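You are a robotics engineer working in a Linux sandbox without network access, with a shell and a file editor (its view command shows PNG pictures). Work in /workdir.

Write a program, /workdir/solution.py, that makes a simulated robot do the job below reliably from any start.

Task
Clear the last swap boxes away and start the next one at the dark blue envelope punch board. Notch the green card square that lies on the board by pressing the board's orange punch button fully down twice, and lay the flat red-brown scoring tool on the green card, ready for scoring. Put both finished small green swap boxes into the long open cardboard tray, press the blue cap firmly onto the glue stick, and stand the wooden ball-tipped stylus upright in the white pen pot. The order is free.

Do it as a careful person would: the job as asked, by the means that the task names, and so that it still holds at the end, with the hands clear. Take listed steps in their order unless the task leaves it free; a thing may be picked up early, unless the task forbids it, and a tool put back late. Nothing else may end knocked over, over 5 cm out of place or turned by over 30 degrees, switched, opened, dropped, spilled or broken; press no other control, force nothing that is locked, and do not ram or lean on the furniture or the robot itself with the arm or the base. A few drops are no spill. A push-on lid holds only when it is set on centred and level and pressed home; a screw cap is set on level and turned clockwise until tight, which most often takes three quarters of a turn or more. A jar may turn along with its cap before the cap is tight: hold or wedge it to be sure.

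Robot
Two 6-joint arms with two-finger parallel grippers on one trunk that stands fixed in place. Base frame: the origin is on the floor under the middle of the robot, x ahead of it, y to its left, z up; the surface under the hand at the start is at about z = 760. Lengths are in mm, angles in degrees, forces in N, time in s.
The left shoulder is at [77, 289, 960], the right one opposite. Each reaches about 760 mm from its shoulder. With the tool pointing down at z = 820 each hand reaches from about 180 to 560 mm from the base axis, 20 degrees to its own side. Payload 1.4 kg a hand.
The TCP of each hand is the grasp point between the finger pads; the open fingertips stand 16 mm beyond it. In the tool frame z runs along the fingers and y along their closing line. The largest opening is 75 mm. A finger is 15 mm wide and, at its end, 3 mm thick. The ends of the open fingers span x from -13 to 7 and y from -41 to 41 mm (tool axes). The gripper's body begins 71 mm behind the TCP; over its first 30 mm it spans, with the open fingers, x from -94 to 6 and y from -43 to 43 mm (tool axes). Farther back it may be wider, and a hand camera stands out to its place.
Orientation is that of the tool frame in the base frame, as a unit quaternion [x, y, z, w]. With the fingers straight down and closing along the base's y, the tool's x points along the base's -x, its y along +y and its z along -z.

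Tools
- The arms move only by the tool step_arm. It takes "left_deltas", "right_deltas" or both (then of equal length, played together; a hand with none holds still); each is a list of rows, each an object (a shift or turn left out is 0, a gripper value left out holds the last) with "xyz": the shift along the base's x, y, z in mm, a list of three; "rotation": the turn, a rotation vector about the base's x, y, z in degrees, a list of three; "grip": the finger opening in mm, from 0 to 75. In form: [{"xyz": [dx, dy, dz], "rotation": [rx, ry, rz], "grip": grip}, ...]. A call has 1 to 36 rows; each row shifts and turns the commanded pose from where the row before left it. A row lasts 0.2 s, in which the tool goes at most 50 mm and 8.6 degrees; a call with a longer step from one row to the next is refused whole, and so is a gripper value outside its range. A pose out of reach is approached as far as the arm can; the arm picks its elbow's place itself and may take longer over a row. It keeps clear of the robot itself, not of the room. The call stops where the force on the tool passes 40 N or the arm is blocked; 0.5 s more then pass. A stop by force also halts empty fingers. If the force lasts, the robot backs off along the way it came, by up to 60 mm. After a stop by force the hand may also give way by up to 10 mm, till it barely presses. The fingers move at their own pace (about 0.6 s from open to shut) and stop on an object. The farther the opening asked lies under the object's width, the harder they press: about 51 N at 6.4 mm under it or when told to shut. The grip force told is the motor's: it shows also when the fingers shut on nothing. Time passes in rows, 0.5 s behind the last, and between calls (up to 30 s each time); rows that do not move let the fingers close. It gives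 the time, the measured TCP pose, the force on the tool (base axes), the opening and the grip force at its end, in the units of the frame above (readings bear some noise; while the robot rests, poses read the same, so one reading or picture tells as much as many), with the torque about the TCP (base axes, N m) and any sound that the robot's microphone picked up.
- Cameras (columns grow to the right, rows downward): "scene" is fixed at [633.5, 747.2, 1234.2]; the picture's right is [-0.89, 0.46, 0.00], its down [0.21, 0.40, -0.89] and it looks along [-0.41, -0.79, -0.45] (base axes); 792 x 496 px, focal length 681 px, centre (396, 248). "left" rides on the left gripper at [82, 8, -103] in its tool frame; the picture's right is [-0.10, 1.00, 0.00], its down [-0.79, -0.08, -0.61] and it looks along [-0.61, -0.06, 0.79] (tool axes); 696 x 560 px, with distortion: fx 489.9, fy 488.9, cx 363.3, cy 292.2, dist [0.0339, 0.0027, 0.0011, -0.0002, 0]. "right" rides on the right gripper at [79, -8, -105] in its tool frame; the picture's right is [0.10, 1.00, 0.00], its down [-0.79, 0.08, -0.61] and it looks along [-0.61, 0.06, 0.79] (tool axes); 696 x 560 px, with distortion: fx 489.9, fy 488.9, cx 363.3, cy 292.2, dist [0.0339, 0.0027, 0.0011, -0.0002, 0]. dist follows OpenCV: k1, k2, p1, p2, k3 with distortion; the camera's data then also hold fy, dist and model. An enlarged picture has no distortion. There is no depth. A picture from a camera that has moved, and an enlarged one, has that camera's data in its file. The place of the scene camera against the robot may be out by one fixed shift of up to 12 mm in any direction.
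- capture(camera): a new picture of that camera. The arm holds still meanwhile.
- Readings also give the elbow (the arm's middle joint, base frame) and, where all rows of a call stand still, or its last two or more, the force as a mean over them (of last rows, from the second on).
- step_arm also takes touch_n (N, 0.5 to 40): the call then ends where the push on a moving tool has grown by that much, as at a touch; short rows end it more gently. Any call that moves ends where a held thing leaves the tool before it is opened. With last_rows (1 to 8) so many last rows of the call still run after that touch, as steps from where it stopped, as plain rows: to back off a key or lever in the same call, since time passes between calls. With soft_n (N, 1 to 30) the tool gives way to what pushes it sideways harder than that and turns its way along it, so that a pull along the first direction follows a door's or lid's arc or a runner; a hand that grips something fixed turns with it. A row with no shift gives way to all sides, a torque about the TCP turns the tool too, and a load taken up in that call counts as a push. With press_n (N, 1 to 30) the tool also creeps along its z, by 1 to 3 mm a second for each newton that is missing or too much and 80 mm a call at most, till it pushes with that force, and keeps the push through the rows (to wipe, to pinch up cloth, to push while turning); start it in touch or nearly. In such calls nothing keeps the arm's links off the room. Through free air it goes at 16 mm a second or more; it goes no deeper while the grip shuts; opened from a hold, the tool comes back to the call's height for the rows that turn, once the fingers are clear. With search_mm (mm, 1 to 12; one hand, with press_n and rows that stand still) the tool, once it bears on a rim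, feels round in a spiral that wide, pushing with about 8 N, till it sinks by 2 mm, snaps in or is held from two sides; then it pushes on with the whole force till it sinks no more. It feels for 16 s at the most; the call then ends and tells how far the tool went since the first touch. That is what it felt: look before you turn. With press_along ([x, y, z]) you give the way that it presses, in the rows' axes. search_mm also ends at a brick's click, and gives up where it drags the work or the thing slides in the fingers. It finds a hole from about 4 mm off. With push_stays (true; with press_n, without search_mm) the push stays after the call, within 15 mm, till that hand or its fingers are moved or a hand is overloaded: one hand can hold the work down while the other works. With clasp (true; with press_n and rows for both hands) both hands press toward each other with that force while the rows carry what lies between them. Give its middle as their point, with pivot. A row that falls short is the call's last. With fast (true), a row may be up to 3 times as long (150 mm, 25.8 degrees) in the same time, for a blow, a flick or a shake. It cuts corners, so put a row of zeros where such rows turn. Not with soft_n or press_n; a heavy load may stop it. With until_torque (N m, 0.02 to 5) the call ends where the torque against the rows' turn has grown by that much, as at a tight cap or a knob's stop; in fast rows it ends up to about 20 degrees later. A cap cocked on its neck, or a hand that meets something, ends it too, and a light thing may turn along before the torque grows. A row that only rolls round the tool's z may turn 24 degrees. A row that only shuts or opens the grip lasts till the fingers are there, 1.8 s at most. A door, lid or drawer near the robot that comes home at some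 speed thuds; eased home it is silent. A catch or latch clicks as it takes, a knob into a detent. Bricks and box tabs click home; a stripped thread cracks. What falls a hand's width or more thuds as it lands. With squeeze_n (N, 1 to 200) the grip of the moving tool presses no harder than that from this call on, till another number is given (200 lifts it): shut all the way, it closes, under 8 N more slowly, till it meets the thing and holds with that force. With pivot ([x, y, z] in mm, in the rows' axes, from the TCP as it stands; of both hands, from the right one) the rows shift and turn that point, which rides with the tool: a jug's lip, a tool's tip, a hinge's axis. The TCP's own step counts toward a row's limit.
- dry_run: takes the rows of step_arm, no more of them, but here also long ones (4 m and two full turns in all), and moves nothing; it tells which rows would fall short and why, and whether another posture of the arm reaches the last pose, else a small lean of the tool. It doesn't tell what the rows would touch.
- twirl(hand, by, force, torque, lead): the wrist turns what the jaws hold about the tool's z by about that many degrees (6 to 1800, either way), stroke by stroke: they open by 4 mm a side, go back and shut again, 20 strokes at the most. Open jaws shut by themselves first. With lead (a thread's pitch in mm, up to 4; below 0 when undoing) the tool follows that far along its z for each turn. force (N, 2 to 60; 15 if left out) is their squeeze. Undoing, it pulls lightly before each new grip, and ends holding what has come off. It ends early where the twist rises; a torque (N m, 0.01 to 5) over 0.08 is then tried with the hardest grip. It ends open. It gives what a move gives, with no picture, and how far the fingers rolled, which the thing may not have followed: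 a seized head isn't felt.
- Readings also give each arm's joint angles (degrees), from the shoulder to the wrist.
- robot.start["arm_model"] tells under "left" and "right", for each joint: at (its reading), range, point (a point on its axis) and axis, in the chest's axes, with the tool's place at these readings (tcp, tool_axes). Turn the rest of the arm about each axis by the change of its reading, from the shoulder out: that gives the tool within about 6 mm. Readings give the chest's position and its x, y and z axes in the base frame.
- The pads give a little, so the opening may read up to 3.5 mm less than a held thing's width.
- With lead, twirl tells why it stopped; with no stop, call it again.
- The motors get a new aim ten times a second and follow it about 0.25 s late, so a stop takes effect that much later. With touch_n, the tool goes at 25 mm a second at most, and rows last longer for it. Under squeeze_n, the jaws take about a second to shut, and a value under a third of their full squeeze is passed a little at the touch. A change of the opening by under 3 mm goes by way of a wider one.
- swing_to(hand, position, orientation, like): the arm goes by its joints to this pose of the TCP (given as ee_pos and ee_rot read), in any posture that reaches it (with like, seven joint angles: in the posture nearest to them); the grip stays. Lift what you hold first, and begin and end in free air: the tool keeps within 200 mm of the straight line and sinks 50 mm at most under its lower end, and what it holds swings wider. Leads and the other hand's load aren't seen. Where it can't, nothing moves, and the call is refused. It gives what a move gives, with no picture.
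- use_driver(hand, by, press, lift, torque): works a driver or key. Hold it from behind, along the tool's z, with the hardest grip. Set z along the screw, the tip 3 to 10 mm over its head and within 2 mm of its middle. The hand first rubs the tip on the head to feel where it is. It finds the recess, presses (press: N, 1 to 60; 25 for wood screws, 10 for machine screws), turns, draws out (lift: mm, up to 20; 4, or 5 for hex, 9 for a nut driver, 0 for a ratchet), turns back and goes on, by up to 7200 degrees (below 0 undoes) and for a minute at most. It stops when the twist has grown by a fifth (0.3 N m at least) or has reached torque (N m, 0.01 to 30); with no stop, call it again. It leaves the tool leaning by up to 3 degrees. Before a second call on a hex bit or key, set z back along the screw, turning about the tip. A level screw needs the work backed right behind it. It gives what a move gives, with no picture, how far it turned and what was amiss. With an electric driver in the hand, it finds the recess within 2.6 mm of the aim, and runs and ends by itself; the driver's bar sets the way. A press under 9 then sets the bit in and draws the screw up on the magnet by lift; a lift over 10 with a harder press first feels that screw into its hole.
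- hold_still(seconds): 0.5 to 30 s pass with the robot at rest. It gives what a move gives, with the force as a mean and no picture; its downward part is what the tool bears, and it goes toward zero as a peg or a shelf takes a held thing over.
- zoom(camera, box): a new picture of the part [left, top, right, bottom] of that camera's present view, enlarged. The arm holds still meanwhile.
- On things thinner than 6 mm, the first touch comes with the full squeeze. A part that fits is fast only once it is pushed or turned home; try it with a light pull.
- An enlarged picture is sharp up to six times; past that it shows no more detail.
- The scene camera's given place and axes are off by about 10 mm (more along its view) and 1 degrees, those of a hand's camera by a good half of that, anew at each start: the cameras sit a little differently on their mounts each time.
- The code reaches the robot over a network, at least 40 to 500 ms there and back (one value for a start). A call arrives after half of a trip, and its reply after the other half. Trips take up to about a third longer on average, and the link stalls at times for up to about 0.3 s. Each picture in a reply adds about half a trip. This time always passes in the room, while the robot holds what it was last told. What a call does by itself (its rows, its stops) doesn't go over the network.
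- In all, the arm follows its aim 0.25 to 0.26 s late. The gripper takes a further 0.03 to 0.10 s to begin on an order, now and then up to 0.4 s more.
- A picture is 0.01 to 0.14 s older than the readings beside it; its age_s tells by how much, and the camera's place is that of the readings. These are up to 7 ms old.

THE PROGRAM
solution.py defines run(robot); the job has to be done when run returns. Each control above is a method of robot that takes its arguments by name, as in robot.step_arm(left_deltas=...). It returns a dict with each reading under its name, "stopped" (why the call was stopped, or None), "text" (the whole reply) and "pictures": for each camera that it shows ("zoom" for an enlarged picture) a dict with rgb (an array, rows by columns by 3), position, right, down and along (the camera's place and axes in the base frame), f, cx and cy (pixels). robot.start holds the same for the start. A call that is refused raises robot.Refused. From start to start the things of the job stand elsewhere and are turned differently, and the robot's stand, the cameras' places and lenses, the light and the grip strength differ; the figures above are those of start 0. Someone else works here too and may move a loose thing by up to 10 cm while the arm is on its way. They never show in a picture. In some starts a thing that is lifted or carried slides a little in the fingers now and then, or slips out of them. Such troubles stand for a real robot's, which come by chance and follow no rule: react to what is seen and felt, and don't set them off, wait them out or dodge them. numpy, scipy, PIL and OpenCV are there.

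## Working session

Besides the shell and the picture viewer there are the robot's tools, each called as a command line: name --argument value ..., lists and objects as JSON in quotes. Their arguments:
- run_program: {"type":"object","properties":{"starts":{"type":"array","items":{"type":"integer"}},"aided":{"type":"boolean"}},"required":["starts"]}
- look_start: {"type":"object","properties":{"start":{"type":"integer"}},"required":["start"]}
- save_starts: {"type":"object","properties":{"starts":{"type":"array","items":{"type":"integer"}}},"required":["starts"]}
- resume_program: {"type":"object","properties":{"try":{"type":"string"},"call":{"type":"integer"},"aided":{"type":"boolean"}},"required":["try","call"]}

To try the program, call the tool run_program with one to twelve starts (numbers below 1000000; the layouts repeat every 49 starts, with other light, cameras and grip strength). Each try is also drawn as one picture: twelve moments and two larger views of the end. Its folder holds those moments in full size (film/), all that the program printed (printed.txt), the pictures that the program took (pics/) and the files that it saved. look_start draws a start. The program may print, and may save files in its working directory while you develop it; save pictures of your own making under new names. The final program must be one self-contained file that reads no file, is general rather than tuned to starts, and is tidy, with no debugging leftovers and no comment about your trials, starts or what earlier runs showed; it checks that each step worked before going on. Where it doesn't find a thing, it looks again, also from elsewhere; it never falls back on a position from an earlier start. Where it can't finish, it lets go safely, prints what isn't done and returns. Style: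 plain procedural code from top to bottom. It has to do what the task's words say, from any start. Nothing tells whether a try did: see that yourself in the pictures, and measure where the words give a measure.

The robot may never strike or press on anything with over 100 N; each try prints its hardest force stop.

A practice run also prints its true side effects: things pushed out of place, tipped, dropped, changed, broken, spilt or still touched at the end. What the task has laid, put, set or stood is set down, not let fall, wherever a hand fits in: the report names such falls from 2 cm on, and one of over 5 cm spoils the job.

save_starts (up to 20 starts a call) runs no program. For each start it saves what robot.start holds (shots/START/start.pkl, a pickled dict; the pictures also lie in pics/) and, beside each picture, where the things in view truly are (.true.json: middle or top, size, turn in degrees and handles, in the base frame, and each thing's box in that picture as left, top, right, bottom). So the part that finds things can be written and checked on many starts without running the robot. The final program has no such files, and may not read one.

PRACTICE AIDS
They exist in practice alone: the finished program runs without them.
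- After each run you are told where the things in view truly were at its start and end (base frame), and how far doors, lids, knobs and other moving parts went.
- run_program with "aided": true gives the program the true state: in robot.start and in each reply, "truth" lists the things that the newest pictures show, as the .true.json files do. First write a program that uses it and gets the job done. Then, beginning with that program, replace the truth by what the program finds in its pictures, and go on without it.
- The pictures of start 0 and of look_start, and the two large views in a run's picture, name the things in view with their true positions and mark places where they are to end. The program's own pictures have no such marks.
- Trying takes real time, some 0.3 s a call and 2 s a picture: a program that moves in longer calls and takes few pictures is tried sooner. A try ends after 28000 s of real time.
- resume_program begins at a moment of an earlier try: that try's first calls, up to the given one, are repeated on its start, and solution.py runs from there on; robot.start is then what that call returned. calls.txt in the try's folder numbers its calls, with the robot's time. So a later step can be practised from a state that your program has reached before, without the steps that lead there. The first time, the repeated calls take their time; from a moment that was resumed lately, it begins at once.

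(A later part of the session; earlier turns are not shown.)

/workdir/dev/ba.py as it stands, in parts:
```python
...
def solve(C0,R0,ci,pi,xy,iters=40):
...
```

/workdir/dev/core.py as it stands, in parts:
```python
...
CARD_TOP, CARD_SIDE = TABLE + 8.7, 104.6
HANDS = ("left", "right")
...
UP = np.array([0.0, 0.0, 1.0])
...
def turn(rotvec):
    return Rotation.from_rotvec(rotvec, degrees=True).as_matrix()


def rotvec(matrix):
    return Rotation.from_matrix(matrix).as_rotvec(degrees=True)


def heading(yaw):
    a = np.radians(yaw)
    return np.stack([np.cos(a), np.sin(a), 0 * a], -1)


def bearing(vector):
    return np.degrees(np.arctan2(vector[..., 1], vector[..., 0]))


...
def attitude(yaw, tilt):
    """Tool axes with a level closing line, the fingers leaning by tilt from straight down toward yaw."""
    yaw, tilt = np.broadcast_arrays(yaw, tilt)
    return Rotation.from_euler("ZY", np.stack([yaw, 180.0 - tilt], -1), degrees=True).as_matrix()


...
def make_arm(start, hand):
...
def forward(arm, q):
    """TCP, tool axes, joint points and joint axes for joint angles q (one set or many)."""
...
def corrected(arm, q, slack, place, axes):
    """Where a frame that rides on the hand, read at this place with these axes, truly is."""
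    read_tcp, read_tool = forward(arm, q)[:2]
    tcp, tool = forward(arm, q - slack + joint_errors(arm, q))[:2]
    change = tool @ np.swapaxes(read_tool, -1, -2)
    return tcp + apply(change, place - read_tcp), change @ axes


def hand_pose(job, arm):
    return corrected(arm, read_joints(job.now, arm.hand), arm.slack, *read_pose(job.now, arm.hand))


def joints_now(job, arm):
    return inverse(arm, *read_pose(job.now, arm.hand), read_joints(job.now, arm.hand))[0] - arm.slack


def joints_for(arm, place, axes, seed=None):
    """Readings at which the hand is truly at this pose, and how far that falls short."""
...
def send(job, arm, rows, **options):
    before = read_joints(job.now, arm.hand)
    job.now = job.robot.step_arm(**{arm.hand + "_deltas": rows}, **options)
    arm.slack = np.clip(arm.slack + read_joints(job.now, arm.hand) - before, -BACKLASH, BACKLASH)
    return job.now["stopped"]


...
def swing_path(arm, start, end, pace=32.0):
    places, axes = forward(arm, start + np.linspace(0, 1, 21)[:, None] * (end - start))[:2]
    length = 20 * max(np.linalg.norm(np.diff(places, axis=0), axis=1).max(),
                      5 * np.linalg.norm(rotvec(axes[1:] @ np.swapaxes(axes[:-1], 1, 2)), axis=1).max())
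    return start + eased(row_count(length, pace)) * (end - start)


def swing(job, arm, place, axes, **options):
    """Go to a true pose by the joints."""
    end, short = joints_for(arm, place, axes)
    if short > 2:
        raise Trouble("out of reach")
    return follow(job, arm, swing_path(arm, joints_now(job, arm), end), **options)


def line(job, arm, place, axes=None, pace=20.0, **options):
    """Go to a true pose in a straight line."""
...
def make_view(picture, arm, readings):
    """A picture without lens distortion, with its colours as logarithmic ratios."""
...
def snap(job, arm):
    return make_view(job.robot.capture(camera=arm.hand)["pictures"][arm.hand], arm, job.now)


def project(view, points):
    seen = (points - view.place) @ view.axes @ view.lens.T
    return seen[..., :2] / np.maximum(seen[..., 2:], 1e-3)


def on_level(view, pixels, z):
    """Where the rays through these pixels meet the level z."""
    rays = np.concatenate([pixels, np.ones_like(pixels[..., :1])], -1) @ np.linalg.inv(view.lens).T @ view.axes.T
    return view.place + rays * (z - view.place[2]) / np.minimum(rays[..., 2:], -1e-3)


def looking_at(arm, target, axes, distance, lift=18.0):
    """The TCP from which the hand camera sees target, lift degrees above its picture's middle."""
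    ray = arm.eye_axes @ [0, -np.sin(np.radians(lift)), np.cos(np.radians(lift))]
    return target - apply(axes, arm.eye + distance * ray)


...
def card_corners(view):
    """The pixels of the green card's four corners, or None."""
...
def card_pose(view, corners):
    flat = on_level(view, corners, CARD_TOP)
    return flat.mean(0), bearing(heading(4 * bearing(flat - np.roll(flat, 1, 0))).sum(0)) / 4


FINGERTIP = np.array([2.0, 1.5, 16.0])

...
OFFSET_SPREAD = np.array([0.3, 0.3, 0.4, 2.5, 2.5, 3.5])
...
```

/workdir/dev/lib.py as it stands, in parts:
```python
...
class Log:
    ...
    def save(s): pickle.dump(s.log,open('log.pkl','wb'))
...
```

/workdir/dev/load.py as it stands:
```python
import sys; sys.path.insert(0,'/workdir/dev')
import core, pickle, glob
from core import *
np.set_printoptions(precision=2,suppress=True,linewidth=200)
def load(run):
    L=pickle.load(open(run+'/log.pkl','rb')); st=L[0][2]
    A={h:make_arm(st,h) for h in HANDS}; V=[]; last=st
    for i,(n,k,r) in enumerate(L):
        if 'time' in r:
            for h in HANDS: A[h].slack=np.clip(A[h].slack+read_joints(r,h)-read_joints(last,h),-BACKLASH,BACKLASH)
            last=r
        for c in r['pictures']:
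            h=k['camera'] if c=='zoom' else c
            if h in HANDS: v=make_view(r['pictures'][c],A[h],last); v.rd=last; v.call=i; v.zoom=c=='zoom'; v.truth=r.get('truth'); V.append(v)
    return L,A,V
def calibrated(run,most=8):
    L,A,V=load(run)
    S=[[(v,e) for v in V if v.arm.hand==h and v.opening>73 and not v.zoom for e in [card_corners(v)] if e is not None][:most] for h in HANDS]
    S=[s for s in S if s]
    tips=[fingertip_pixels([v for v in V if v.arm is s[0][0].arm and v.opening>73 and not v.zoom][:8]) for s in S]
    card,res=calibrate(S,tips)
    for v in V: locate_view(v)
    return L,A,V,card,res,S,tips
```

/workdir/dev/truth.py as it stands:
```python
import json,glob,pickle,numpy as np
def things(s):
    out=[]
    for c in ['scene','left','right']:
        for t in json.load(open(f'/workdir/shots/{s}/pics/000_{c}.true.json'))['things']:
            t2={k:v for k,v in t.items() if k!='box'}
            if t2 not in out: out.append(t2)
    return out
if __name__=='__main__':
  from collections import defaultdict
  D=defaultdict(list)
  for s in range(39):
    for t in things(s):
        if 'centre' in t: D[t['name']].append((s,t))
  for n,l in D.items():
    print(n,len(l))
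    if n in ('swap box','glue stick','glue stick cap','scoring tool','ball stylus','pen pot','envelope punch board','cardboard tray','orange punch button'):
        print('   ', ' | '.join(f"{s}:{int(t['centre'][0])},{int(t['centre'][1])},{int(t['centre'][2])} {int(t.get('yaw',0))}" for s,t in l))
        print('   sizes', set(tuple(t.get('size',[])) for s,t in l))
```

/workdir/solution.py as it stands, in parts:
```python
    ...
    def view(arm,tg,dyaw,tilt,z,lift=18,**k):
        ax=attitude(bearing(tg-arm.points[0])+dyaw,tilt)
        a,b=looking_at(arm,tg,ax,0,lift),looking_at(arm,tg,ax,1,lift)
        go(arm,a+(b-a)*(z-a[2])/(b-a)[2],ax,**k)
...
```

View /workdir/view/m1.png

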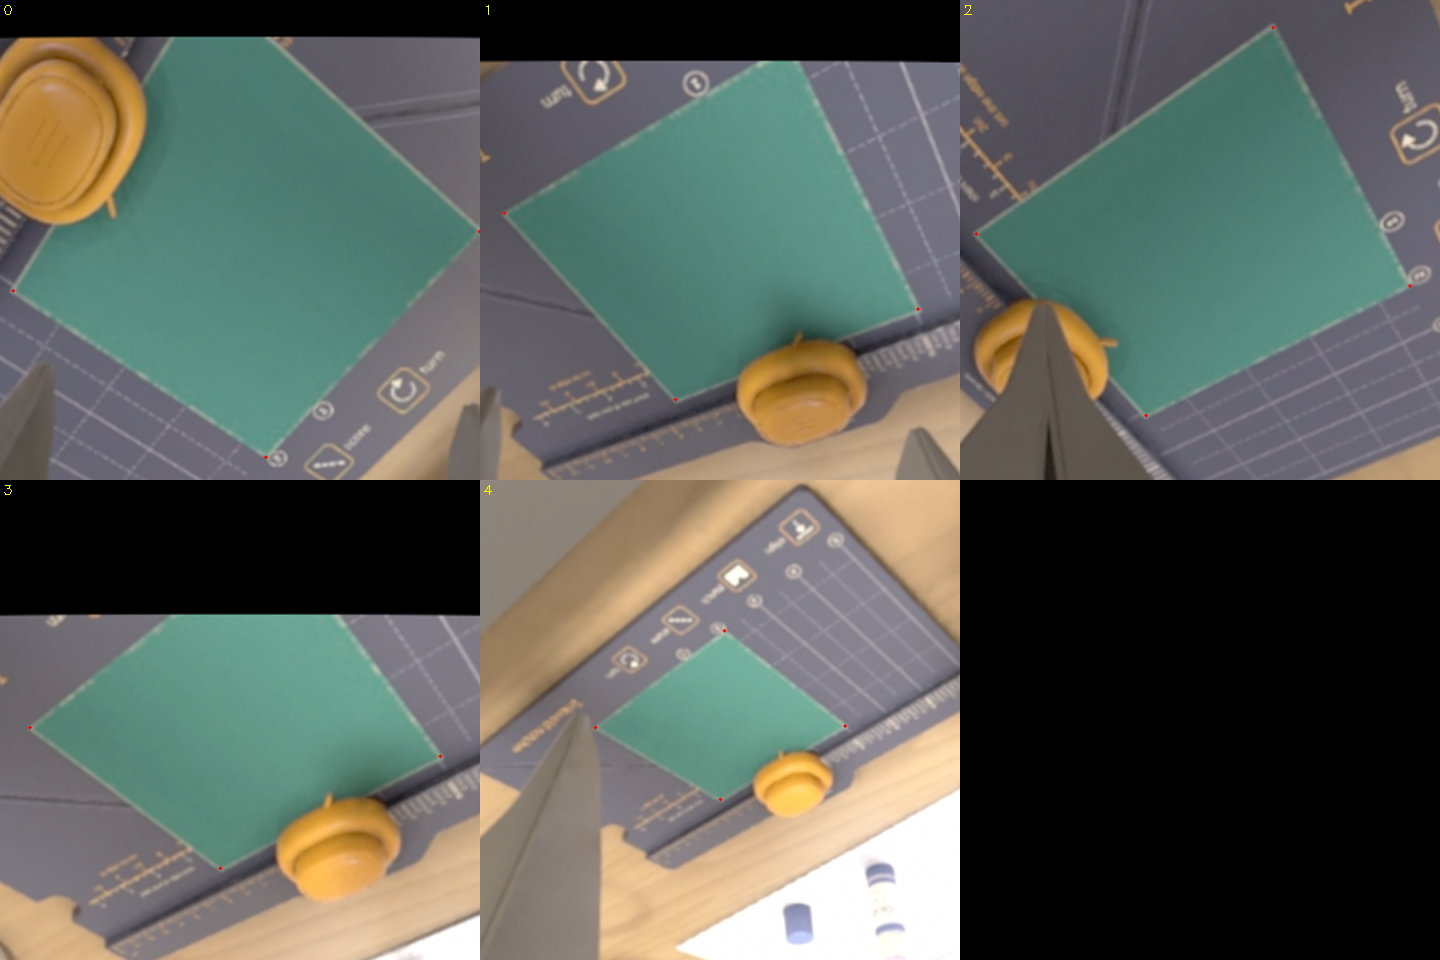

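```bash
cd /workdir/dev; cat ba2.py; cat > t_lev.py <<'E'
from load import *
import os
import matplotlib; matplotlib.use('Agg')
E
python3 t_lev.py; cat > t_lev.py <<'E'
from load import *
import os
rng=np.random.default_rng(0)
def plane(X,tol=0.6):
    best=None
    for i in range(3000):
        s=X[rng.choice(len(X),3,replace=False)]
        try: c=np.linalg.solve(np.c_[s[:,:2],np.ones(3)],s[:,2])
        except: continue
        if np.abs(c[:2]).max()>.06: continue
        m=np.abs(np.c_[X[:,:2],np.ones(len(X))]@c-X[:,2])<tol
        if best is None or m.sum()>best.sum(): best=m
    c=np.linalg.lstsq(np.c_[X[best,:2],np.ones(best.sum())],X[best,2],rcond=None)[0]
    return c,best
for run in ['../runs/005_start2']+sorted(glob.glob('../runs/007*')):
    L,A,VV=load(run); tr=np.array([t['centre'] for t in L[0][2]['truth'] if t['name']=='card square' and t['centre'][2]>766][0]); tr[2]=CARD_TOP
    for h in HANDS:
        if not os.path.exists(run+f'/ba_{h}.pkl'): continue
        C0,R0,C,Rc,X,ci,pi,xy,e=pickle.load(open(run+f'/ba_{h}.pkl','rb')); ok=np.bincount(ci[e<1],minlength=len(C))>50
        V=[v for v in VV if v.arm.hand==h]; a=A[h]
        q,sl,pl,ax=map(np.array,zip(*[(v.q,v.slack,*v.read) for v,o in zip(V,ok) if o])); P=C[ok]; Q=Rc[ok]
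        pr=np.r_[.5,.5,.5,3,3,3,[4]*3,[.4]*3,[50]*3,[5]*3,5]
        def tf(x,P): return (P-tr)@turn(x[15:18]).T*(1+x[18]/100)+tr+x[12:15]
        def err(x):
            a.offsets=x[:6]; p,r=corrected(a,q,sl,pl,ax); g=turn(x[15:18])
            return np.c_[p+r@x[6:9]-tf(x,P),rotvec(r@turn(x[9:12])@(g@Q).transpose(0,2,1))]
        s=least_squares(lambda x:np.r_[(err(x*pr)/[.4,.4,.4,.08,.08,.08]).ravel(),x],np.zeros(19),loss='soft_l1'); x=s.x*pr
        good=np.bincount(pi[e<.7],minlength=len(X))>=3
        Y=tf(x,X[good]); l=Y-tr
        print(run[-8:],h,len(q),'rms',np.sqrt((err(x)**2).mean(0)),'off',x[:6].round(1),'mnt',x[6:12].round(1))
        for name,m in (('board',(abs(l[:,0])<90)&(abs(l[:,1])<130)&(abs(l[:,2])<25)),('pad',(l[:,0]>170)&(abs(l[:,2])<30))):
            if m.sum()<10: continue
            c,b=plane(l[m]); print('    ',name,b.sum(),m.sum(),'slope deg x,y',np.degrees(c[:2]),'z',(c[2]+tr[2]).round(1),'span',np.ptp(l[m][b],axis=0))
        # triangulated card corners
        S=[(tf(x,C[i]),turn(x[15:18])@Rc[i],v,c) for i,v in enumerate(V) if ok[i] for c in [card_corners(v)] if c is not None]
        if len(S)<3: continue
        M=np.zeros((4,3,3)); B=np.zeros((4,3))
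        for p,r,v,c in S:
            d=np.c_[c,np.ones(4)]@np.linalg.inv(v.lens).T@r.T; d/=np.linalg.norm(d,axis=1)[:,None]
            f=p+d*(CARD_TOP-p[2])/d[:,2:]; f-=f.mean(0); k=(f[:,0]>0)*2+(f[:,1]>0)
            for j in range(4): N=np.eye(3)-np.outer(d[j],d[j]); M[k[j]]+=N; B[k[j]]+=N@p
        K=np.linalg.solve(M,B[...,None])[...,0]; print('     corners',(K-tr).round(1).tolist())
E
python3 t_lev.py
```

```text
import sys; sys.path.insert(0,'/workdir/dev')
from ba import *
def project(P,C,Rc,p):
    q=(P-C)@Rc; z=np.maximum(q[...,2],1e-3); x=q[...,0]/z; y=q[...,1]/z
    if p.get('dist') is not None:
        k1,k2,p1,p2,k3=p['dist']; r2=np.minimum(x*x+y*y,4); g=1+k1*r2+k2*r2*r2
        x,y=x*g+2*p1*x*y+p2*(r2+2*x*x), y*g+p1*(r2+2*y*y)+2*p2*x*y
    return np.stack([p['f']*x+p['cx'],p.get('fy',p['f'])*y+p['cy']],-1)
S=0.5
def ortho_feats(p,h,C,Rc,z=765):
    half=330; c=C[:2]+Rc[:2,2]*110
    g=np.arange(-half,half,S); X,Y=np.meshgrid(c[0]+g,c[1]+g); P=np.dstack([X,Y,np.full_like(X,z)])
    uv=project(P,C,Rc,p).astype(np.float32)
    im=cv2.remap(cv2.cvtColor(p['rgb'],cv2.COLOR_RGB2GRAY),uv,None,cv2.INTER_CUBIC,borderMode=cv2.BORDER_REPLICATE)
    m=cv2.remap(hand_mask(h),uv,None,cv2.INTER_NEAREST); m[(C[2]-z)/np.linalg.norm(P-C,axis=2)<0.22]=0
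    m=cv2.erode(m,np.ones((13,13),np.uint8))
    k=cv2.SIFT_create(nfeatures=3000,contrastThreshold=0.006).detect(im,m)
    u={}
    for a in k: a.angle=0; u[a.pt]=a
    k,d=sift.compute(im,list(u.values()))
    d=np.sqrt(d/(d.sum(1,keepdims=True)+1e-6)).astype(np.float32)
    W=np.array([a.pt for a in k])*S-half+c
    q=(np.c_[W,np.full(len(W),z)]-C)@Rc
    return q[:,:2]/q[:,2:],d,W
def match(A,B,gate=45):
    D=np.sqrt(np.maximum(2-2*A[1]@B[1].T,0)); G=np.hypot(A[2][:,:1]-B[2][:,0],A[2][:,1:]-B[2][:,1])
    D[G>gate]=2
    j=D.argmin(1); i=np.arange(len(j)); d1=D[i,j]; back=D.argmin(0)[j]==i
    D[i,j]=2; ok=back&(d1<0.8*D.min(1))&(d1<0.5)
    m=np.c_[i[ok],j[ok]]
    if len(m)<12: return m[:0]
    H,inl=cv2.findHomography(A[2][m[:,0]],B[2][m[:,1]],cv2.RANSAC,3.0)
    return m[inl.ravel()>0] if inl is not None and inl.sum()>=12 else m[:0]
def tracks2(F,gate):
    off=np.cumsum([0]+[len(f[0]) for f in F]); E=[]
    for i,j in itertools.combinations(range(len(F)),2):
        m=match(F[i],F[j],gate); E+=list(zip(m[:,0]+off[i],m[:,1]+off[j]))
    E=np.array(E); n=off[-1]
    _,lab=connected_components(sp.coo_matrix((np.ones(len(E)),(E[:,0],E[:,1])),shape=(n,n)),directed=False)
    ci=np.repeat(np.arange(len(F)),np.diff(off)); xy=np.vstack([f[0] for f in F]); ds=np.vstack([f[1] for f in F])
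    cnt=np.bincount(lab); uq=np.bincount(np.unique(lab*1000+ci)//1000)
    keep=(cnt[lab]>=3)&(uq[lab]==cnt[lab])
    return ci[keep],np.unique(lab[keep],return_inverse=True)[1],xy[keep],ds[keep]
if __name__=='__main__':
    L=pickle.load(open(sys.argv[1]+'/log.pkl','rb')); h=sys.argv[2]
    pics=[(r['pictures'][h],r.get('readings',r)) for n,k,r in L if h in r['pictures']]
    C0=np.array([cam(p)[0] for p,_ in pics]); R0=np.array([cam(p)[1] for p,_ in pics])
    F=[ortho_feats(p,h,*cam(p)) for p,_ in pics]; ci,pi,xy,ds=tracks2(F,45)
    C,Rc,X,e=solve(C0,R0,ci,pi,xy)
    print('obs',len(e),'med',np.median(e),'inl',np.bincount(ci[e<1],minlength=len(C)))
    pickle.dump((C0,R0,C,Rc,X,ci,pi,xy,e),open(sys.argv[1]+f'/ba_{h}.pkl','wb'))
5_start2 right 32 rms [0.22 0.23 0.3  0.06 0.06 0.04] off [-0.   0.4 -0.2  1.3  0.5 -7.7] mnt [-0.2 -1.   0.3 -0.1  0.1  0. ]
     board 273 549 slope deg x,y [-1.04  0.37] z 766.2 span [131.82 242.44   3.69]
     pad 113 268 slope deg x,y [-2.72  0.01] z 767.0 span [ 37.77 310.94   2.38]
     corners [[-60.5, -57.0, -1.1], [-60.1, 47.9, -0.9], [43.8, -57.5, -3.0], [44.3, 47.0, -2.5]]
_start11 left 11 rms [0.2  0.18 0.41 0.12 0.12 0.05] off [-0.   0.4 -0.5  0.1  2.  -1.4] mnt [ 2.2  2.2  1.7 -0.3  0.1  0.1]
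     board 274 421 slope deg x,y [-0.93  0.19] z 765.4 span [136.62 257.91   3.  ]
     pad 45 63 slope deg x,y [0.4  0.06] z 756.6 span [ 46.06 330.08   1.35]
     corners [[-50.8, -45.2, -1.9], [-51.6, 58.4, -1.9], [52.6, -44.2, -3.7], [51.7, 59.1, -3.6]]
_start11 right 13 rms [0.29 0.38 0.46 0.07 0.11 0.06] off [ 0.   0.2 -0.3  3.4  1.   1.6] mnt [-3.1 -6.6  3.2  0.1  0.2  0.3]
     board 266 387 slope deg x,y [-0.84  0.38] z 770.3 span [126.34 191.19   3.16]
     corners [[-68.2, -53.7, 3.2], [-67.9, 50.5, 3.3], [35.5, -54.1, 1.3], [36.0, 49.7, 1.7]]
7_start4 left 9 rms [0.29 0.18 0.18 0.05 0.14 0.05] off [-0.   0.3 -0.2 -0.2 -1.5  0.9] mnt [ 4.4 -3.5  2.6  0.1  0.1 -0. ]
     board 334 444 slope deg x,y [-0.89 -0.07] z 764.3 span [139.96 237.41   3.17]
     pad 29 34 slope deg x,y [-1.15 -0.23] z 760.5 span [ 26.8  387.96   1.88]
     corners [[-56.5, -55.4, -2.9], [-55.8, 48.6, -3.3], [47.3, -56.0, -4.6], [48.0, 47.8, -5.0]]
7_start4 right 6 rms [0.26 0.36 0.46 0.17 0.11 0.06] off [ 0.   0.2 -0.2  3.  -1.8  1.4] mnt [-1.2 -0.3 -1.  -0.4 -0.1 -0. ]
     board 57 103 slope deg x,y [1.07 0.76] z 773.3 span [144.46 179.77   4.36]
     corners [[-72.4, -46.8, 2.6], [-73.8, 56.5, 3.6], [31.4, -45.5, 0.4], [29.0, 56.1, 3.0]]
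7_start5 left 10 rms [0.24 0.24 0.28 0.06 0.15 0.04] off [-0.   0.3 -0.1 -0.1 -1.7  1.2] mnt [-1.4  0.7  2.3  0.5 -0.1 -0.1]
     board 356 496 slope deg x,y [-0.79 -0.08] z 763.9 span [136.94 242.7    3.17]
     pad 18 18 slope deg x,y [-1.77 -0.19] z 762.5 span [ 22.1  268.11   1.59]
     corners [[-57.7, -58.1, -3.2], [-56.7, 45.6, -3.7], [45.9, -58.9, -4.9], [46.8, 44.6, -5.2]]
7_start5 right 6 rms [1.05 0.53 2.26 0.26 0.29 0.09] off [-0.   1.5 -0.3  2.8  2.3 -0.8] mnt [-4.1  5.1 -4.1 -0.2 -0.   0.1]
     board 55 91 slope deg x,y [-2.58  0.66] z 758.0 span [132.35 177.54   6.34]
     corners [[-67.8, -60.9, -7.9], [-65.8, 42.8, -7.8], [36.4, -63.0, -12.9], [37.7, 39.7, -11.8]]
7_start8 left 9 rms [0.3  0.35 0.19 0.19 0.13 0.06] off [ 0.   0.1 -0.4 -4.6  3.3  6.3] mnt [-4.1  0.8 -4.6  0.   0.1  0.1]
     board 207 290 slope deg x,y [-0.65  0.34] z 762.5 span [138.8  253.31   2.81]
     pad 22 37 slope deg x,y [4.37 1.93] z 743.1 span [39.81 81.22  5.2 ]
     corners [[-32.3, -48.2, -5.4], [-32.9, 55.8, -5.5], [71.7, -47.4, -6.8], [71.0, 56.4, -6.4]]
7_start8 right 10 rms [0.31 0.46 0.22 0.07 0.06 0.03] off [-0.   0.3 -0.   0.7 -0.5 -0.6] mnt [-2.4  6.4 -0.4  0.3 -0.3 -0.2]
     board 262 324 slope deg x,y [-0.87  0.29] z 763.2 span [131.68 249.41   3.07]
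     pad 35 42 slope deg x,y [0.08 0.17] z 755.2 span [ 36.   182.97   1.32]
     corners [[-60.0, -50.8, -4.0], [-60.0, 53.5, -3.9], [43.7, -50.8, -6.0], [43.8, 53.0, -5.7]]Traceback (most recent call last):
  File "/workdir/dev/t_lev.py", line 3, in <module>
    import matplotlib; matplotlib.use('Agg')
    ^^^^^^^^^^^^^^^^^
ModuleNotFoundError: No module named 'matplotlib'
```

```bash
cd /workdir/dev; python3 - <<'E'
import pickle
st=pickle.load(open('../shots/2/start.pkl','rb'))
for h in ('left','right'):
    m=st['arm_model'][h]
    for k,v in m.items(): print(h,k,v)
E
python3 - <<'E'
import re
s=open('/workdir/dev/core.py').read()
a=s.index('FINGERTIP = ')
s=s[:a]+'''OFFSET_SPREAD = np.array([0.6, 0.5, 0.5, 3.0, 3.0, 3.5])
MOUNT_SPREAD = np.array([3.5, 3.5, 3.5, 0.35, 0.35, 0.35])
SIDE_SPREAD = 0.5
TILT_SPREAD = 1.0


def calibrate(sightings):
    """Fit the arms' joint offsets and camera mounts to every picture of the card."""
    arms = [seen[0][0].arm for seen in sightings]
    spread = np.r_[np.tile(np.r_[OFFSET_SPREAD, MOUNT_SPREAD], len(arms)), 30, 30, TILT_SPREAD, TILT_SPREAD, 20, SIDE_SPREAD]
    middles, yaws = zip(*[card_pose(*one) for seen in sightings for one in seen])
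    guess = np.r_[np.median(middles, 0)[:2], 0, 0, bearing(heading(4 * np.array(yaws)).sum(0)) / 4, CARD_SIDE]

    def misses(x):
        card_x, card_y, roll, pitch, yaw, side = guess + (x * spread)[-6:]
        lean = turn([roll, pitch, 0])
        out = []
        for arm, own, seen in zip(arms, (x * spread)[:-6].reshape(-1, 12), sightings):
            arm.offsets, arm.mount = own[:6], own[6:]
            views, corners = zip(*seen)
            places, axes = corrected(arm, *map(np.array, zip(*[(view.q, view.slack, *view.read) for view in views])))
            places, axes = (places - [60, 0, 860]) @ lean.T + [60, 0, 860], lean @ axes
            flat = np.array([on_level(SimpleNamespace(lens=views[0].lens, place=place + rot @ own[6:9],
                                                      axes=rot @ turn(own[9:])), pixels, CARD_TOP)
                             for place, rot, pixels in zip(places, axes, corners)])
            local = ((flat - [card_x, card_y, 0]) @ turn(yaw * UP))[..., :2]
            miss = local - np.sign(local - local.mean(1, keepdims=True)) * side / 2
            shift = miss.mean(1, keepdims=True)
            out += [(shift / 0.6).ravel(), ((miss - shift) / 0.25).ravel()]
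        return np.concatenate(out)

    x = np.zeros(len(spread))
    for scale in (30.0, 2.0):
        x = least_squares(lambda x: np.r_[np.arcsinh(misses(x) / scale) * scale, x], x, max_nfev=25).x
    return guess + (x * spread)[-6:], np.sqrt(np.mean(misses(x) ** 2))


def card_stations(arm, card, count=8):
    """Hand poses that see the card and differ as much as can be in their joint angles."""
    yaw, tilt, height = [a.ravel() for a in np.meshgrid(np.arange(-100, 101, 20.0), np.arange(-20, 41, 10.0), [900.0, 950.0, 1000.0])]
    axes = attitude(bearing(card - arm.points[0]) + yaw, tilt)
    near, far = looking_at(arm, card, axes, 0, 9.0), looking_at(arm, card, axes, 1, 9.0)
    distance = (height - near[:, 2]) / (far - near)[:, 2]
    places = near + distance[:, None] * (far - near)
    q, short = joints_for(arm, places, axes)
    room = np.minimum(q - arm.limits[:, 0], arm.limits[:, 1] - q).min(1)
    good = np.flatnonzero((short < 0.5) & (room > 6) & (distance > 0) & (distance < 400) & (places[:, 0] > 190) & (np.abs(q[:, 4] - 90) < 45))
    chosen = [good[np.argmin(distance[good])]]
    while len(chosen) < count:
        chosen.append(good[np.argmax(np.linalg.norm(q[good, None] - q[chosen], axis=2).min(1))])
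    return [(places[i], axes[i]) for i in sorted(chosen, key=lambda i: q[i, 5])]
'''
open('/workdir/dev/core.py','w').write(s)
s=open('/workdir/dev/load.py').read()
s=re.sub(r"    tips=.*\n    card,res=calibrate\(S,tips\)","    card,res=calibrate(S)",s).replace(",S,tips",",S")
open('/workdir/dev/load.py','w').write(s)
E
cat > t_cal.py <<'E'
from load import *
import time,os
for run in sys.argv[1:]:
    t=time.time(); L,A,V,card,res,S=calibrated(run,int(os.environ.get('N',8)))
    tr=[t['centre'] for t in L[0][2].get('truth',[]) if t['name']=='card square']
    print(run,'card',card,tr[:1],'res %.2f'%res,[len(s) for s in S],'t %.1f'%(time.time()-t))
    for s in S:
        v=s[0][0]; h=v.arm.hand; a=v.arm
        print('  ',h,A[h].offsets,A[h].mount)
E
python3 t_cal.py ../runs/007*; N=40 python3 t_cal.py ../runs/005*
python3 - <<'E'
from load import *
st=pickle.load(open('../shots/2/start.pkl','rb'))
for h in HANDS:
  for c in ([335,0,769.],[385,100,769.]):
    a=make_arm(st,h); print(h,c)
    for p,ax in card_stations(a,np.array(c)): print(p,joints_for(a,p,ax)[0])
E
```

```text
left at [35.93, 23.92, 0.0, 80.39, 75.94, 90.46, 35.69]
left range [[-148.0, 173.0], [-88.0, 118.0], [0.0, 0.0], [2.0, 175.0], [-88.0, 88.0], [2.0, 178.0], [-118.0, 118.0]]
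left point [[60.0, 300.0, -40.9], [76.2, 288.2, 0.0], [76.2, 288.2, 0.0], [162.9, 225.4, 241.3], [367.1, 77.4, 238.9], [398.8, 54.5, 164.8], [366.9, 78.0, 129.6]]
left axis [[0.0, 0.0, -1.0], [0.5867, 0.8098, 0.0], [0.0, 0.0, 0.0], [0.5867, 0.8098, 0.0], [0.5867, 0.8098, 0.0], [0.8098, -0.5867, -0.0043], [-0.0012, -0.009, 1.0]]
left slides [False, False, False, False, False, False, False]
left tcp [323.1, 79.3, -1.4]
left tool_axes [[-1.0, 0.0041, -0.0012], [0.0041, 1.0, 0.009], [0.0012, 0.009, -1.0]]
right at [21.32, 20.76, 0.0, 85.18, 73.67, 90.33, 22.0]
right range [[-148.0, 173.0], [-88.0, 118.0], [0.0, 0.0], [2.0, 175.0], [-88.0, 88.0], [2.0, 178.0], [-118.0, 118.0]]
right point [[60.0, -300.0, -40.9], [78.6, -292.7, 0.0], [78.6, -292.7, 0.0], [165.8, -258.7, 246.9], [400.6, -167.0, 237.3], [437.9, -152.5, 163.6], [401.4, -167.0, 128.0]]
right axis [[0.0, 0.0, 1.0], [-0.3636, 0.9315, 0.0], [0.0, 0.0, 0.0], [-0.3636, 0.9315, 0.0], [-0.3636, 0.9315, 0.0], [-0.9315, -0.3636, -0.0069], [0.0085, -0.0029, -1.0]]
right slides [False, False, False, False, False, False, False]
right tcp [358.5, -166.8, -3.4]
right tool_axes [[-0.9999, 0.0119, -0.0085], [0.0119, 0.9999, -0.0028], [0.0085, -0.0029, -1.0]]
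../runs/007_start11 card [279.12  45.63   0.05  -0.96  -1.56 104.29] [[285.0, 50.0, 768.0]] res 0.68 [6, 6] t 4.0
   left [ 2.07  0.4  -0.76 -0.09  1.85 -1.37] [ 1.09  2.66  0.91 -0.04  0.21  0.14]
   right [-1.1   0.63  0.1   2.49  1.15  1.76] [-2.43 -5.52  3.56  0.39  0.15  0.2 ]
../runs/007_start4 card [384.07  95.07   0.35  -0.56  -0.66 104.28] [[385.0, 100.0, 768.0]] res 0.54 [8, 2] t 2.8
   left [ 0.08 -0.03 -0.25 -0.41 -1.43  0.76] [ 4.41 -4.17  3.24  0.18  0.08 -0.06]
   right [-1.55  0.5   0.02  2.19 -0.9   0.88] [-4.88  0.02  0.09 -0.01 -0.03  0.12]
../runs/007_start5 card [382.24  91.16   0.32  -0.58  -0.88 104.21] [[385.0, 100.0, 768.0]] res 0.57 [8, 2] t 2.1
   left [ 0.22  0.09 -0.28 -0.13 -1.62  1.06] [-1.31  0.58  2.09  0.59 -0.16 -0.11]
   right [-0.35  0.01  0.01  2.02  3.35 -1.81] [-1.97  5.82 -1.18  0.01 -0.03  0.01]
../runs/007_start8 card [345.46  40.7   -0.06  -0.81  -2.09 104.44] [[335.0, 50.0, 768.0]] res 0.73 [4, 5] t 3.1
   left [ 1.96  0.01 -0.85 -4.34  2.58  5.84] [-4.48  1.26 -5.31 -0.08  0.1   0.12]
   right [-2.27  0.35 -0.49  0.77 -0.12 -0.81] [-2.51  6.32 -1.02  0.46 -0.27 -0.16]
../runs/005_start2 card [331.    -8.53  -0.03  -1.38  -0.85 104.25] [[335.0, 0.0, 768.0]] res 0.73 [1, 23] t 3.7
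   left [ 1.19 -0.5  -0.23 -2.51 -2.25 -0.97] [-4.16 -2.84 -4.38 -0.13 -0.07  0.07]
   right [-0.46  0.87  0.17  0.85  0.74 -7.55] [-0.12 -1.1   0.62 -0.09  0.17  0.04]
left [335, 0, 769.0]
[404.07  38.78 900.  ] [  39.03   37.05   71.61   73.89   80.49 -108.73]
[334.79 176.46 900.  ] [ 16.04   2.6  120.24  46.04  61.57 -68.83]
[337.5   -2.32 900.  ] [ 60.21  42.43  69.63  75.38 108.52 -65.99]
[319.85  46.49 900.  ] [ 46.75  30.64  83.    65.72  90.01 -20.75]
[221.42 135.04 900.  ] [ 45.16 -25.8  144.57  30.27  88.83  -2.03]
[218.29  20.91 900.  ] [ 62.73   7.72 113.36  46.42 106.39  53.55]
[333.45   3.03 900.  ] [34.43 40.87 72.33 74.38 71.53 65.62]
[232.15 -59.   900.  ] [ 66.61  30.6   81.94  70.14 109.83  99.69]
left [385, 100, 769.0]
[440.82 156.2  900.  ] [  22.61   31.04   81.23   70.39   80.52 -109.27]
[336.49 269.66 900.  ] [ -2.74  -1.59 124.42  47.63  61.08 -72.07]
[ 328.02  186.5  1000.  ] [ 26.6   12.68  85.25  81.48  90.01 -25.01]
[238.79 198.79 900.  ] [ 28.9  -33.09 148.02  34.13  88.64  -2.35]
[308.42 120.24 900.  ] [ 34.82  10.04 110.47  49.55  93.94  22.9 ]
[383.67 103.14 900.  ] [20.11 43.93 67.39 81.8  75.06 46.72]
[373.26  79.82 900.  ] [24.25 24.25 94.99 59.64 79.93 92.68]
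[226.34  22.77 900.  ] [ 67.03  14.59 105.97  62.01 120.    96.26]
right [335, 0, 769.0]
[405.6  -37.98 900.  ] [  39.     37.49   70.86   74.2    80.49 -108.77]
[ 336.39 -177.98  900.  ] [ 15.7    2.89 119.9   46.27  61.5  -69.22]
[320.91 -47.73 900.  ] [ 46.54  30.63  83.    65.72  90.01 -20.97]
[ 221.66 -137.23  900.  ] [ 44.67 -26.13 144.73  30.46  88.57  -2.46]
[312.08  -7.97 900.  ] [42.98 43.11 65.04 79.48 84.17 35.06]
[217.44 -22.59 900.  ] [ 62.74   7.36 113.76  46.38 106.39  53.54]
[330.99  -2.66 900.  ] [33.57 30.85 88.53 61.41 69.91 85.81]
[230.42  58.26 900.  ] [ 66.8   30.33  82.34  70.07 109.82  99.87]
right [385, 100, 769.0]
[457.   -62.77 900.  ] [ 25.3   43.11  62.55  71.04  59.95 -84.94]
[396.98 -77.58 900.  ] [ 27.73  21.86  96.56  46.1   63.37 -59.74]
[392.17  20.16 900.  ] [ 45.24  45.69  56.94  69.51  82.84 -45.24]
[280.03 -43.74 900.  ] [ 49.13   0.12 124.81  24.03  89.1   -1.55]
[339.17  34.22 900.  ] [50.17 38.54 69.29 61.31 89.87 -0.74]
[212.2   57.36 900.  ] [ 72.82  18.32 101.51  44.07 116.3   58.34]
[305.12 106.8  900.  ] [57.35 50.11 48.98 76.08 99.19 66.1 ]
[208.04 119.04 900.  ] [ 76.36  38.16  70.95  67.51 120.04  84.74]
```

```bash
cd /workdir/dev; python3 - <<'E'
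from truth import *
for s in range(39):
    T={}
    for t in things(s):
        if 'centre' in t and not (t['name']=='card square' and t['centre'][2]<766): T.setdefault(t['name'],t)
    c=np.array(T['card square']['centre'][:2]) if 'card square' in T else np.array(T['envelope punch board']['centre'][:2])-[6,-1]
    d=c-[335,0]
    f=lambda n: (f"{int(T[n]['centre'][0]-d[0])},{int(T[n]['centre'][1]-d[1])},{int(T[n].get('yaw',0))}" if n in T else '?').ljust(15)
    print(s,d.astype(int),*[f(n) for n in ('pen pot','cardboard tray','scoring tool','ball stylus','glue stick','glue stick cap','swap box')])
E
```

```text
0 [0 0] 440,-195,-90    340,325,2       320,-229,64     353,-328,165    549,-35,-90     550,-120,-90    549,165,-90    
1 [ 0 50] 440,-195,-90    339,277,48      321,-221,-46    345,-362,-28    549,-35,-90     550,-120,-90    549,165,-90    
2 [0 0] 440,-195,-90    301,285,-101    300,-249,136    395,-406,-166   549,-35,-90     550,-120,-90    549,165,-90    
3 [ 0 50] 416,-214,112    354,365,-91     218,-205,96     323,-298,175    549,-35,-90     550,-120,-90    549,165,-90    
4 [ 50 100] 440,-216,-97    298,372,6       321,-216,-80    405,-331,-143   549,-35,-90     550,-120,-90    549,165,-90    
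5 [ 50 100] 440,-195,-90    348,290,-128    233,-254,-135   341,-416,144    549,-35,-90     550,-120,-90    549,165,-90    
6 [50 50] 440,-195,-90    259,264,-95     286,-285,160    425,-427,-94    549,-35,-90     550,-120,-90    549,165,-90    
7 [50 50] 416,-221,8      314,362,-128    268,-278,-126   398,-330,35     549,-35,-90     550,-120,-90    549,165,-90    
8 [ 0 50] 351,-226,-1     329,299,133     250,-263,-100   427,-349,144    549,-35,-90     550,-120,-90    549,165,-90    
9 [ 0 50] 439,-233,90     373,247,-91     340,-218,104    474,-378,95     549,-35,-90     550,-120,-90    549,165,-90    
10 [ 0 50] 440,-195,-90    310,307,-21     263,-295,-81    316,-287,89     549,-35,-90     550,-120,-90    549,165,-90    
11 [-50  50] 440,-195,-90    343,282,-121    321,-224,-112   274,-311,165    549,-35,-90     550,-120,-90    549,165,-90    
12 [ 0 50] 440,-195,-90    307,259,141     248,-213,127    335,-353,19     549,-35,-90     550,-120,-90    549,165,-90    
13 [ 0 50] 391,-206,-158   323,271,-135    280,-230,-130   317,-317,21     549,-35,-90     550,-120,-90    549,165,-90    
14 [0 0] 440,-195,-90    344,319,-119    350,-222,-117   401,-371,-166   549,-35,-90     550,-120,-90    549,165,-90    
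15 [50 50] 440,-195,-90    347,384,147     310,-236,58     408,-350,13     549,-35,-90     550,-120,-90    549,165,-90    
16 [50 50] 440,-195,-90    311,336,117     315,-276,-19    433,-356,120    549,-35,-90     550,-120,-90    549,165,-90    
17 [-50  50] 440,-195,-90    365,271,105     336,-220,59     434,-300,31     549,-35,-90     550,-120,-90    549,165,-90    
18 [  0 100] 440,-195,-90    294,283,-156    289,-234,22     278,-309,-28    549,-35,-90     550,-120,-90    549,165,-90    
19 [  0 100] 440,-195,-90    358,294,-73     259,-242,157    425,-390,-65    549,-35,-90     550,-120,-90    549,165,-90    
20 [50 50] 440,-195,-90    339,296,-30     333,-234,86     405,-366,34     549,-35,-90     550,-120,-90    549,165,-90    
21 [ 0 50] 440,-195,-90    299,274,142     245,-221,-168   379,-305,-134   549,-35,-90     550,-120,-90    549,165,-90    
22 [0 0] 398,-219,-152   305,287,159     249,-210,-175   419,-341,60     549,-35,-90     550,-120,-90    549,165,-90    
23 [  0 100] 440,-195,-90    354,364,125     245,-255,159    327,-396,-144   549,-35,-90     550,-120,-90    549,165,-90    
24 [ 0 50] 440,-195,-90    327,347,6       341,-297,-100   396,-413,-178   549,-35,-90     550,-120,-90    549,165,-90    
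25 [50 50] 440,-195,-90    283,283,-124    255,-192,-178   305,-358,128    549,-35,-90     550,-120,-90    549,165,-90    
26 [ 50 100] 430,-252,160    331,268,-96     227,-207,96     377,-394,42     549,-35,-90     550,-120,-90    549,165,-90    
27 [50  0] 433,-243,179    287,250,-154    326,-238,-55    368,-322,171    549,-35,-90     550,-120,-90    549,165,-90    
28 [ 0 50] 339,-228,-180   304,352,-20     261,-267,98     381,-322,-43    549,-35,-90     550,-120,-90    549,165,-90    
29 [-50  50] 419,-192,180    334,244,-7      312,-230,76     435,-326,57     549,-35,-90     550,-120,-90    549,165,-90    
30 [50 50] 350,-206,116    353,274,166     267,-305,-167   422,-308,13     549,-35,-90     550,-120,-90    549,165,-90    
31 [-50  50] 440,-195,-90    351,262,-36     271,-275,45     383,-371,-155   549,-35,-90     550,-120,-90    549,165,-90    
32 [-50 100] 440,-195,-90    342,286,-110    305,-260,-161   427,-428,54     549,-35,-90     550,-120,-90    549,165,-90    
33 [ 0 50] 407,-202,8      300,284,-108    250,-268,-151   435,-273,-7     549,-35,-90     550,-120,-90    549,165,-90    
34 [ 0 50] 362,-229,-97    296,282,-174    213,-235,-96    444,-330,44     549,-35,-90     550,-120,-90    549,165,-90    
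35 [  0 100] 409,-205,-94    305,248,24      268,-278,-149   358,-388,12     549,-35,-90     550,-120,-90    549,165,-90    
36 [0 0] 440,-195,-90    298,281,138     277,-253,127    444,-418,133    549,-35,-90     550,-120,-90    549,165,-90    
37 [ 50 100] 440,-195,-90    359,363,-170    290,-241,-25    306,-357,-110   549,-35,-90     550,-120,-90    549,165,-90    
38 [-50  50] 430,-205,-26    349,337,113     287,-192,-16    328,-311,-145   549,-35,-90     550,-120,-90    549,165,-90    
```

```bash
cd /workdir; cat > solution.py <<'E'
import sys; sys.path.insert(0,'/workdir/dev')
from core import *
from lib import Log
def run(robot):
    rb=Log(robot); job=SimpleNamespace(robot=rb,now=rb.start)
    A={h:make_arm(rb.start,h) for h in HANDS}
    T={t['name']:t for t in rb.start['truth'] if 'centre' in t and (t['name']!='card square' or t['centre'][2]>766)}
    c=np.array(T['card square']['centre']); c[2]=CARD_TOP
    out=open('out.txt','w')
    park={'left':np.array([260,400,980.]),'right':np.array([260,-400,980.])}
    def home(h): swing(job,A[h],park[h],attitude(20 if h=='left' else -20,0))
    home('left'); S=[]
    for h in ('right','left'):
        arm=A[h]; seen=[]
        for p,ax in card_stations(arm,c):
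            s=swing(job,arm,p,ax,rest=1); v=snap(job,arm); k=card_corners(v)
            print(h,p.round(),s,k is not None,file=out)
            if k is not None: seen.append((v,k))
        S.append(seen); home(h)
    card,res=calibrate(S); print(card,res,[(a.offsets,a.mount) for a in A.values()],file=out)
    lean=turn([card[2],card[3],0])
    def M(p): return lean.T@(turn((card[4]-.3)*UP)@(p-c)+[card[0],card[1],c[2]]-[60,0,860])+[60,0,860]
    rng=np.random.default_rng(0)
    for h,p,yaw,tilt in (('left',c*[1,1,0]+[214,165,783],0,15),('right',c*[1,1,0]+[215,-120,787],20,22)):
        arm=A[h]; ax=attitude(yaw,tilt); p=M(p)
        swing(job,arm,p+[-20,0,110],ax); line(job,arm,p+[0,0,50],ax,rest=1); rb.capture(camera=h)
        line(job,arm,p,ax,pace=10,rest=1); rb.capture(camera=h); line(job,arm,p,ax,rest=1)
        send(job,arm,[{'grip':0},{}]); print(job.now['text'],file=out); rb.capture(camera=h)
        line(job,arm,p+[-20,0,130],ax)
        n=0; sg=1 if h=='left' else -1
        while n<30:
            b=rng.uniform(-65,35)*sg; r=rng.uniform(200,640); z=rng.choice([850,900,900,960])
            q=arm.points[0]*[1,1,0]+heading(b)*r+z*UP; ax=attitude(b+rng.choice([0,1])*rng.uniform(-90,90),rng.uniform(-25,42))
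            if z<890 and not (h=='left' and q[1]>120 and hand_pose(job,arm)[0][1]>120): continue
            j,short=joints_for(arm,q,ax)
            if short>.3 or q[0]<200 or np.minimum(j-arm.limits[:,0],arm.limits[:,1]-j).min()<6: continue
            path=swing_path(arm,joints_now(job,arm),j); P,R=forward(arm,path)[:2]
            low=np.minimum(P[:,2]-25,(P+R@[85,0,-104])[:,2]-35)
            if (low<np.where(P[:,1]>150,800,870)).any() or P[:,0].min()<190: continue
            s=swing(job,arm,q,ax,rest=1); rb.capture(camera=h); n+=1
            print(h,q.round(),s,job.now[h+'_opening'],file=out)
        if h=='right':
            sc=make_view(rb.start['pictures']['scene'],None,None)
            for yaw in (0,90,-60):
                q=np.array([380,-60,900.]); swing(job,arm,q,attitude(yaw+20,10),rest=1); u=project(sc,q+70*UP)
                rb.zoom(camera='scene',box=[int(x) for x in (max(0,u[0]-200),max(0,u[1]-125),min(792,u[0]+200),max(0,u[1]-125)+250)])
        home(h)
    rb.save()
E
```

```text
(no output)
```

run_program --starts '[34]' --aided true

```text
start 34: the program ran to its end; ended at 353 s after 181 calls; force stops 0; side effects: swap box is still touched; glue stick cap is still touched; picture: runs/008_start34/film.png
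truly, at the start (base frame, mm): orange punch button middle [399.0, 50.0, 787.0], slid to -0.0 (shut 0.0, open 8.0); swap box middle [549.0, 215.0, 773.0], turned -90.0 degrees; cardboard tray top [296.0, 332.0, 764.0], turned -174.0 degrees; swap box middle [549.0, 125.0, 773.0], turned -90.0 degrees; glue stick middle [549.0, 15.0, 804.0], turned -90.0 degrees; scoring tool middle [213.0, -185.0, 763.0], turned -96.0 degrees; card square middle [335.0, 50.0, 768.0]; ball stylus middle [444.0, -280.0, 764.0], turned 44.0 degrees; pen pot top [362.0, -179.0, 764.0], turned -97.0 degrees; pen pot middle [362.0, -179.0, 809.0], turned -97.0 degrees; envelope punch board middle [341.0, 49.0, 771.0], turned -90.0 degrees; cardboard tray middle [296.0, 332.0, 774.0], turned -174.0 degrees; glue stick cap middle [550.0, -70.0, 778.0], turned -90.0 degrees; circle punch lever middle [547.0, -276.0, 802.0], turned to -0.0 degrees (shut 0.0, open 7.0); circle punch middle [553.0, -275.0, 775.0], turned -86.0 degrees; heart punch lever middle [554.0, -385.0, 803.0], turned to -0.0 degrees (shut 0.0, open 7.0)
truly, at the end (base frame, mm): orange punch button middle [399.0, 50.0, 787.0], slid to -0.0 (shut 0.0, open 8.0); swap box middle [251.0, 401.0, 974.0], turned -68.0 degrees; cardboard tray top [296.0, 332.0, 764.0], turned -174.0 degrees; swap box middle [549.0, 125.0, 773.0], turned -90.0 degrees; glue stick middle [549.0, 15.0, 804.0], turned -90.0 degrees; scoring tool middle [213.0, -185.0, 763.0], turned -96.0 degrees; card square middle [335.0, 50.0, 768.0]; ball stylus middle [444.0, -280.0, 764.0], turned 44.0 degrees; pen pot top [362.0, -179.0, 764.0], turned -97.0 degrees; glue stick cap middle [275.0, -395.0, 979.0], turned -127.0 degrees; cardboard tray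 middle [296.0, 332.0, 774.0], turned -174.0 degrees; pen pot middle [362.0, -179.0, 809.0], turned -97.0 degrees; heart punch lever middle [554.0, -385.0, 803.0], turned to -0.0 degrees (shut 0.0, open 7.0); circle punch lever middle [547.0, -276.0, 802.0], turned to -0.0 degrees (shut 0.0, open 7.0); flower embosser lever middle [563.0, -501.0, 808.0], turned to -0.0 degrees (shut 0.0, open 7.0); heart punch middle [558.0, -385.0, 775.0], turned -95.0 degrees
truly, parts that move: orange punch button slides from 0 (shut) to 8 (open) mm: -0 at the start, -0 to -0 on the way, -0 at the end; circle punch lever turns from 0 (shut) to 7 (open) degrees: -0 at the start, -0 to -0 on the way, -0 at the end; heart punch lever turns from 0 (shut) to 7 (open) degrees: -0 at the start, -0 to -0 on the way, -0 at the end; kitchen scale tare button slides from 0 (shut) to 2 (open) mm: -0 at the start, -0 to -0 on the way, -0 at the end; flower embosser lever turns from 0 (shut) to 7 (open) degrees: -0 at the start, -0 to -0 on the way, -0 at the end; green ink pad lid turns from 0 (shut) to 180 (open) degrees: -0 at the start, -0 to -0 on the way, -0 at the end
```

```bash
cd /workdir; cat runs/008_start34/out.txt | cut -c1-400 | awk 'NR<24 || (NR>50 && NR<62)'; cd runs/008_start34/pics; ls | tr '\n' ' ' | cut -c1-3000
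```

```text
right [409.  16. 900.] None True
right [ 409. -113.  900.] None True
right [347. -70. 950.] None True
right [ 287. -123.  900.] None False
right [293. -15. 950.] None True
right [218.  19. 900.] None True
right [331.  48. 900.] None True
right [226. 101. 900.] None True
left [406. 149. 900.] None True
left [339.  48. 900.] None True
left [319. 230. 900.] None True
left [302. 125. 900.] None True
left [207. 178. 900.] None True
left [313.  64. 900.] None True
left [214.  61. 900.] None True
left [287. -16. 900.] None True
[326.01  43.31   0.37  -0.79  -1.5  104.32] 0.7920254880273304 [(array([ 0.7 ,  0.32,  0.29, -0.02, -1.31, -1.78]), array([-3.4 , -4.05,  5.14, -0.33, -0.56, -0.32])), (array([-1.48,  0.68,  0.61,  3.21,  0.51,  1.66]), array([-0.22, -2.51, -5.9 ,  0.42, -0.02,  0.  ]))]
time: 78.2
left_ee_pos: [553.3, 207.0, 783.3]
left_ee_rot: [-0.022, 0.989, 0.007, 0.148]
left_wrist_force: [-0.7, 1.3, -0.4]
left_mean force: [1.69, 0.19, 0.08]
left_moment: [0.03, -0.05, -0.07]
left [288. 436. 900.] None 50.9
left [349. 212. 960.] None 50.9
left [448. 224. 850.] None 50.9
left [272. 287. 960.] None 50.9
left [515. 222. 850.] None 50.9
left [257. 396. 900.] None 50.9
left [407. 124. 900.] None 50.9
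left [324. 121. 900.] None 50.9
left [534. 438. 900.] None 50.9
left [348. 411. 900.] None 50.9
left [309.  21. 960.] None 50.9
000_left.json 000_left.png 000_right.json 000_right.png 000_scene.json 000_scene.png 004_right.json 004_right.png 006_right.json 006_right.png 009_right.json 009_right.png 011_right.json 011_right.png 014_right.json 014_right.png 016_right.json 016_right.png 019_right.json 019_right.png 021_right.json 021_right.png 026_left.json 026_left.png 028_left.json 028_left.png 031_left.json 031_left.png 033_left.json 033_left.png 035_left.json 035_left.png 038_left.json 038_left.png 040_left.json 040_left.png 043_left.json 043_left.png 048_left.json 048_left.png 050_left.json 050_left.png 054_left.json 054_left.png 058_left.json 058_left.png 060_left.json 060_left.png 063_left.json 063_left.png 065_left.json 065_left.png 068_left.json 068_left.png 070_left.json 070_left.png 073_left.json 073_left.png 075_left.json 075_left.png 077_left.json 077_left.png 080_left.json 080_left.png 082_left.json 082_left.png 085_left.json 085_left.png 087_left.json 087_left.png 090_left.json 090_left.png 092_left.json 092_left.png 094_left.json 094_left.png 097_left.json 097_left.png 099_left.json 099_left.png 101_left.json 101_left.png 104_left.json 104_left.png 106_left.json 106_left.png 108_left.json 108_left.png 111_left.json 111_left.png 113_left.json 113_left.png 116_left.json 116_left.png 118_left.json 118_left.png 120_left.json 120_left.png 123_left.json 123_left.png 125_left.json 125_left.png 127_left.json 127_left.png 132_right.json 132_right.png 134_right.json 134_right.png 138_right.json 138_right.png 141_right.json 141_right.png 143_right.json 143_right.png 146_right.json 146_right.png 148_right.json 148_right.png 150_right.json 150_right.png 152_right.json 152_right.png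 155_right.json 155_right.png 157_right.json 157_right.png 159_right.json 159_right.png 162_right.json 162_right.png 164_right.json 164_right.png 167_right.json 167_right.png 169_right.json 169_right.png 171_right.json 171_right.png 173_right.json 173_right.png 176_right.json 176_right.png 178_right.json 178_right.png 180_right.json 180_right.png 182_right.json 182_right.png 184_right.json 184_right.png 187_right.json 187_right.png 189_right.json 189_right.png 191_right.json 191_right.png 193_right.json 193_right.png 195_right.json 195_right.png 197_right.json 197_right.png 200_right.json 200_right.png 202_right.json 202_right.png 204_right.json 204_right.png 206_right.json 206_right.png 208_zoom.json 208_zoom.png 211_zoom.json 211_zoom.png 213_zoom.json 213_zoom.png 
```

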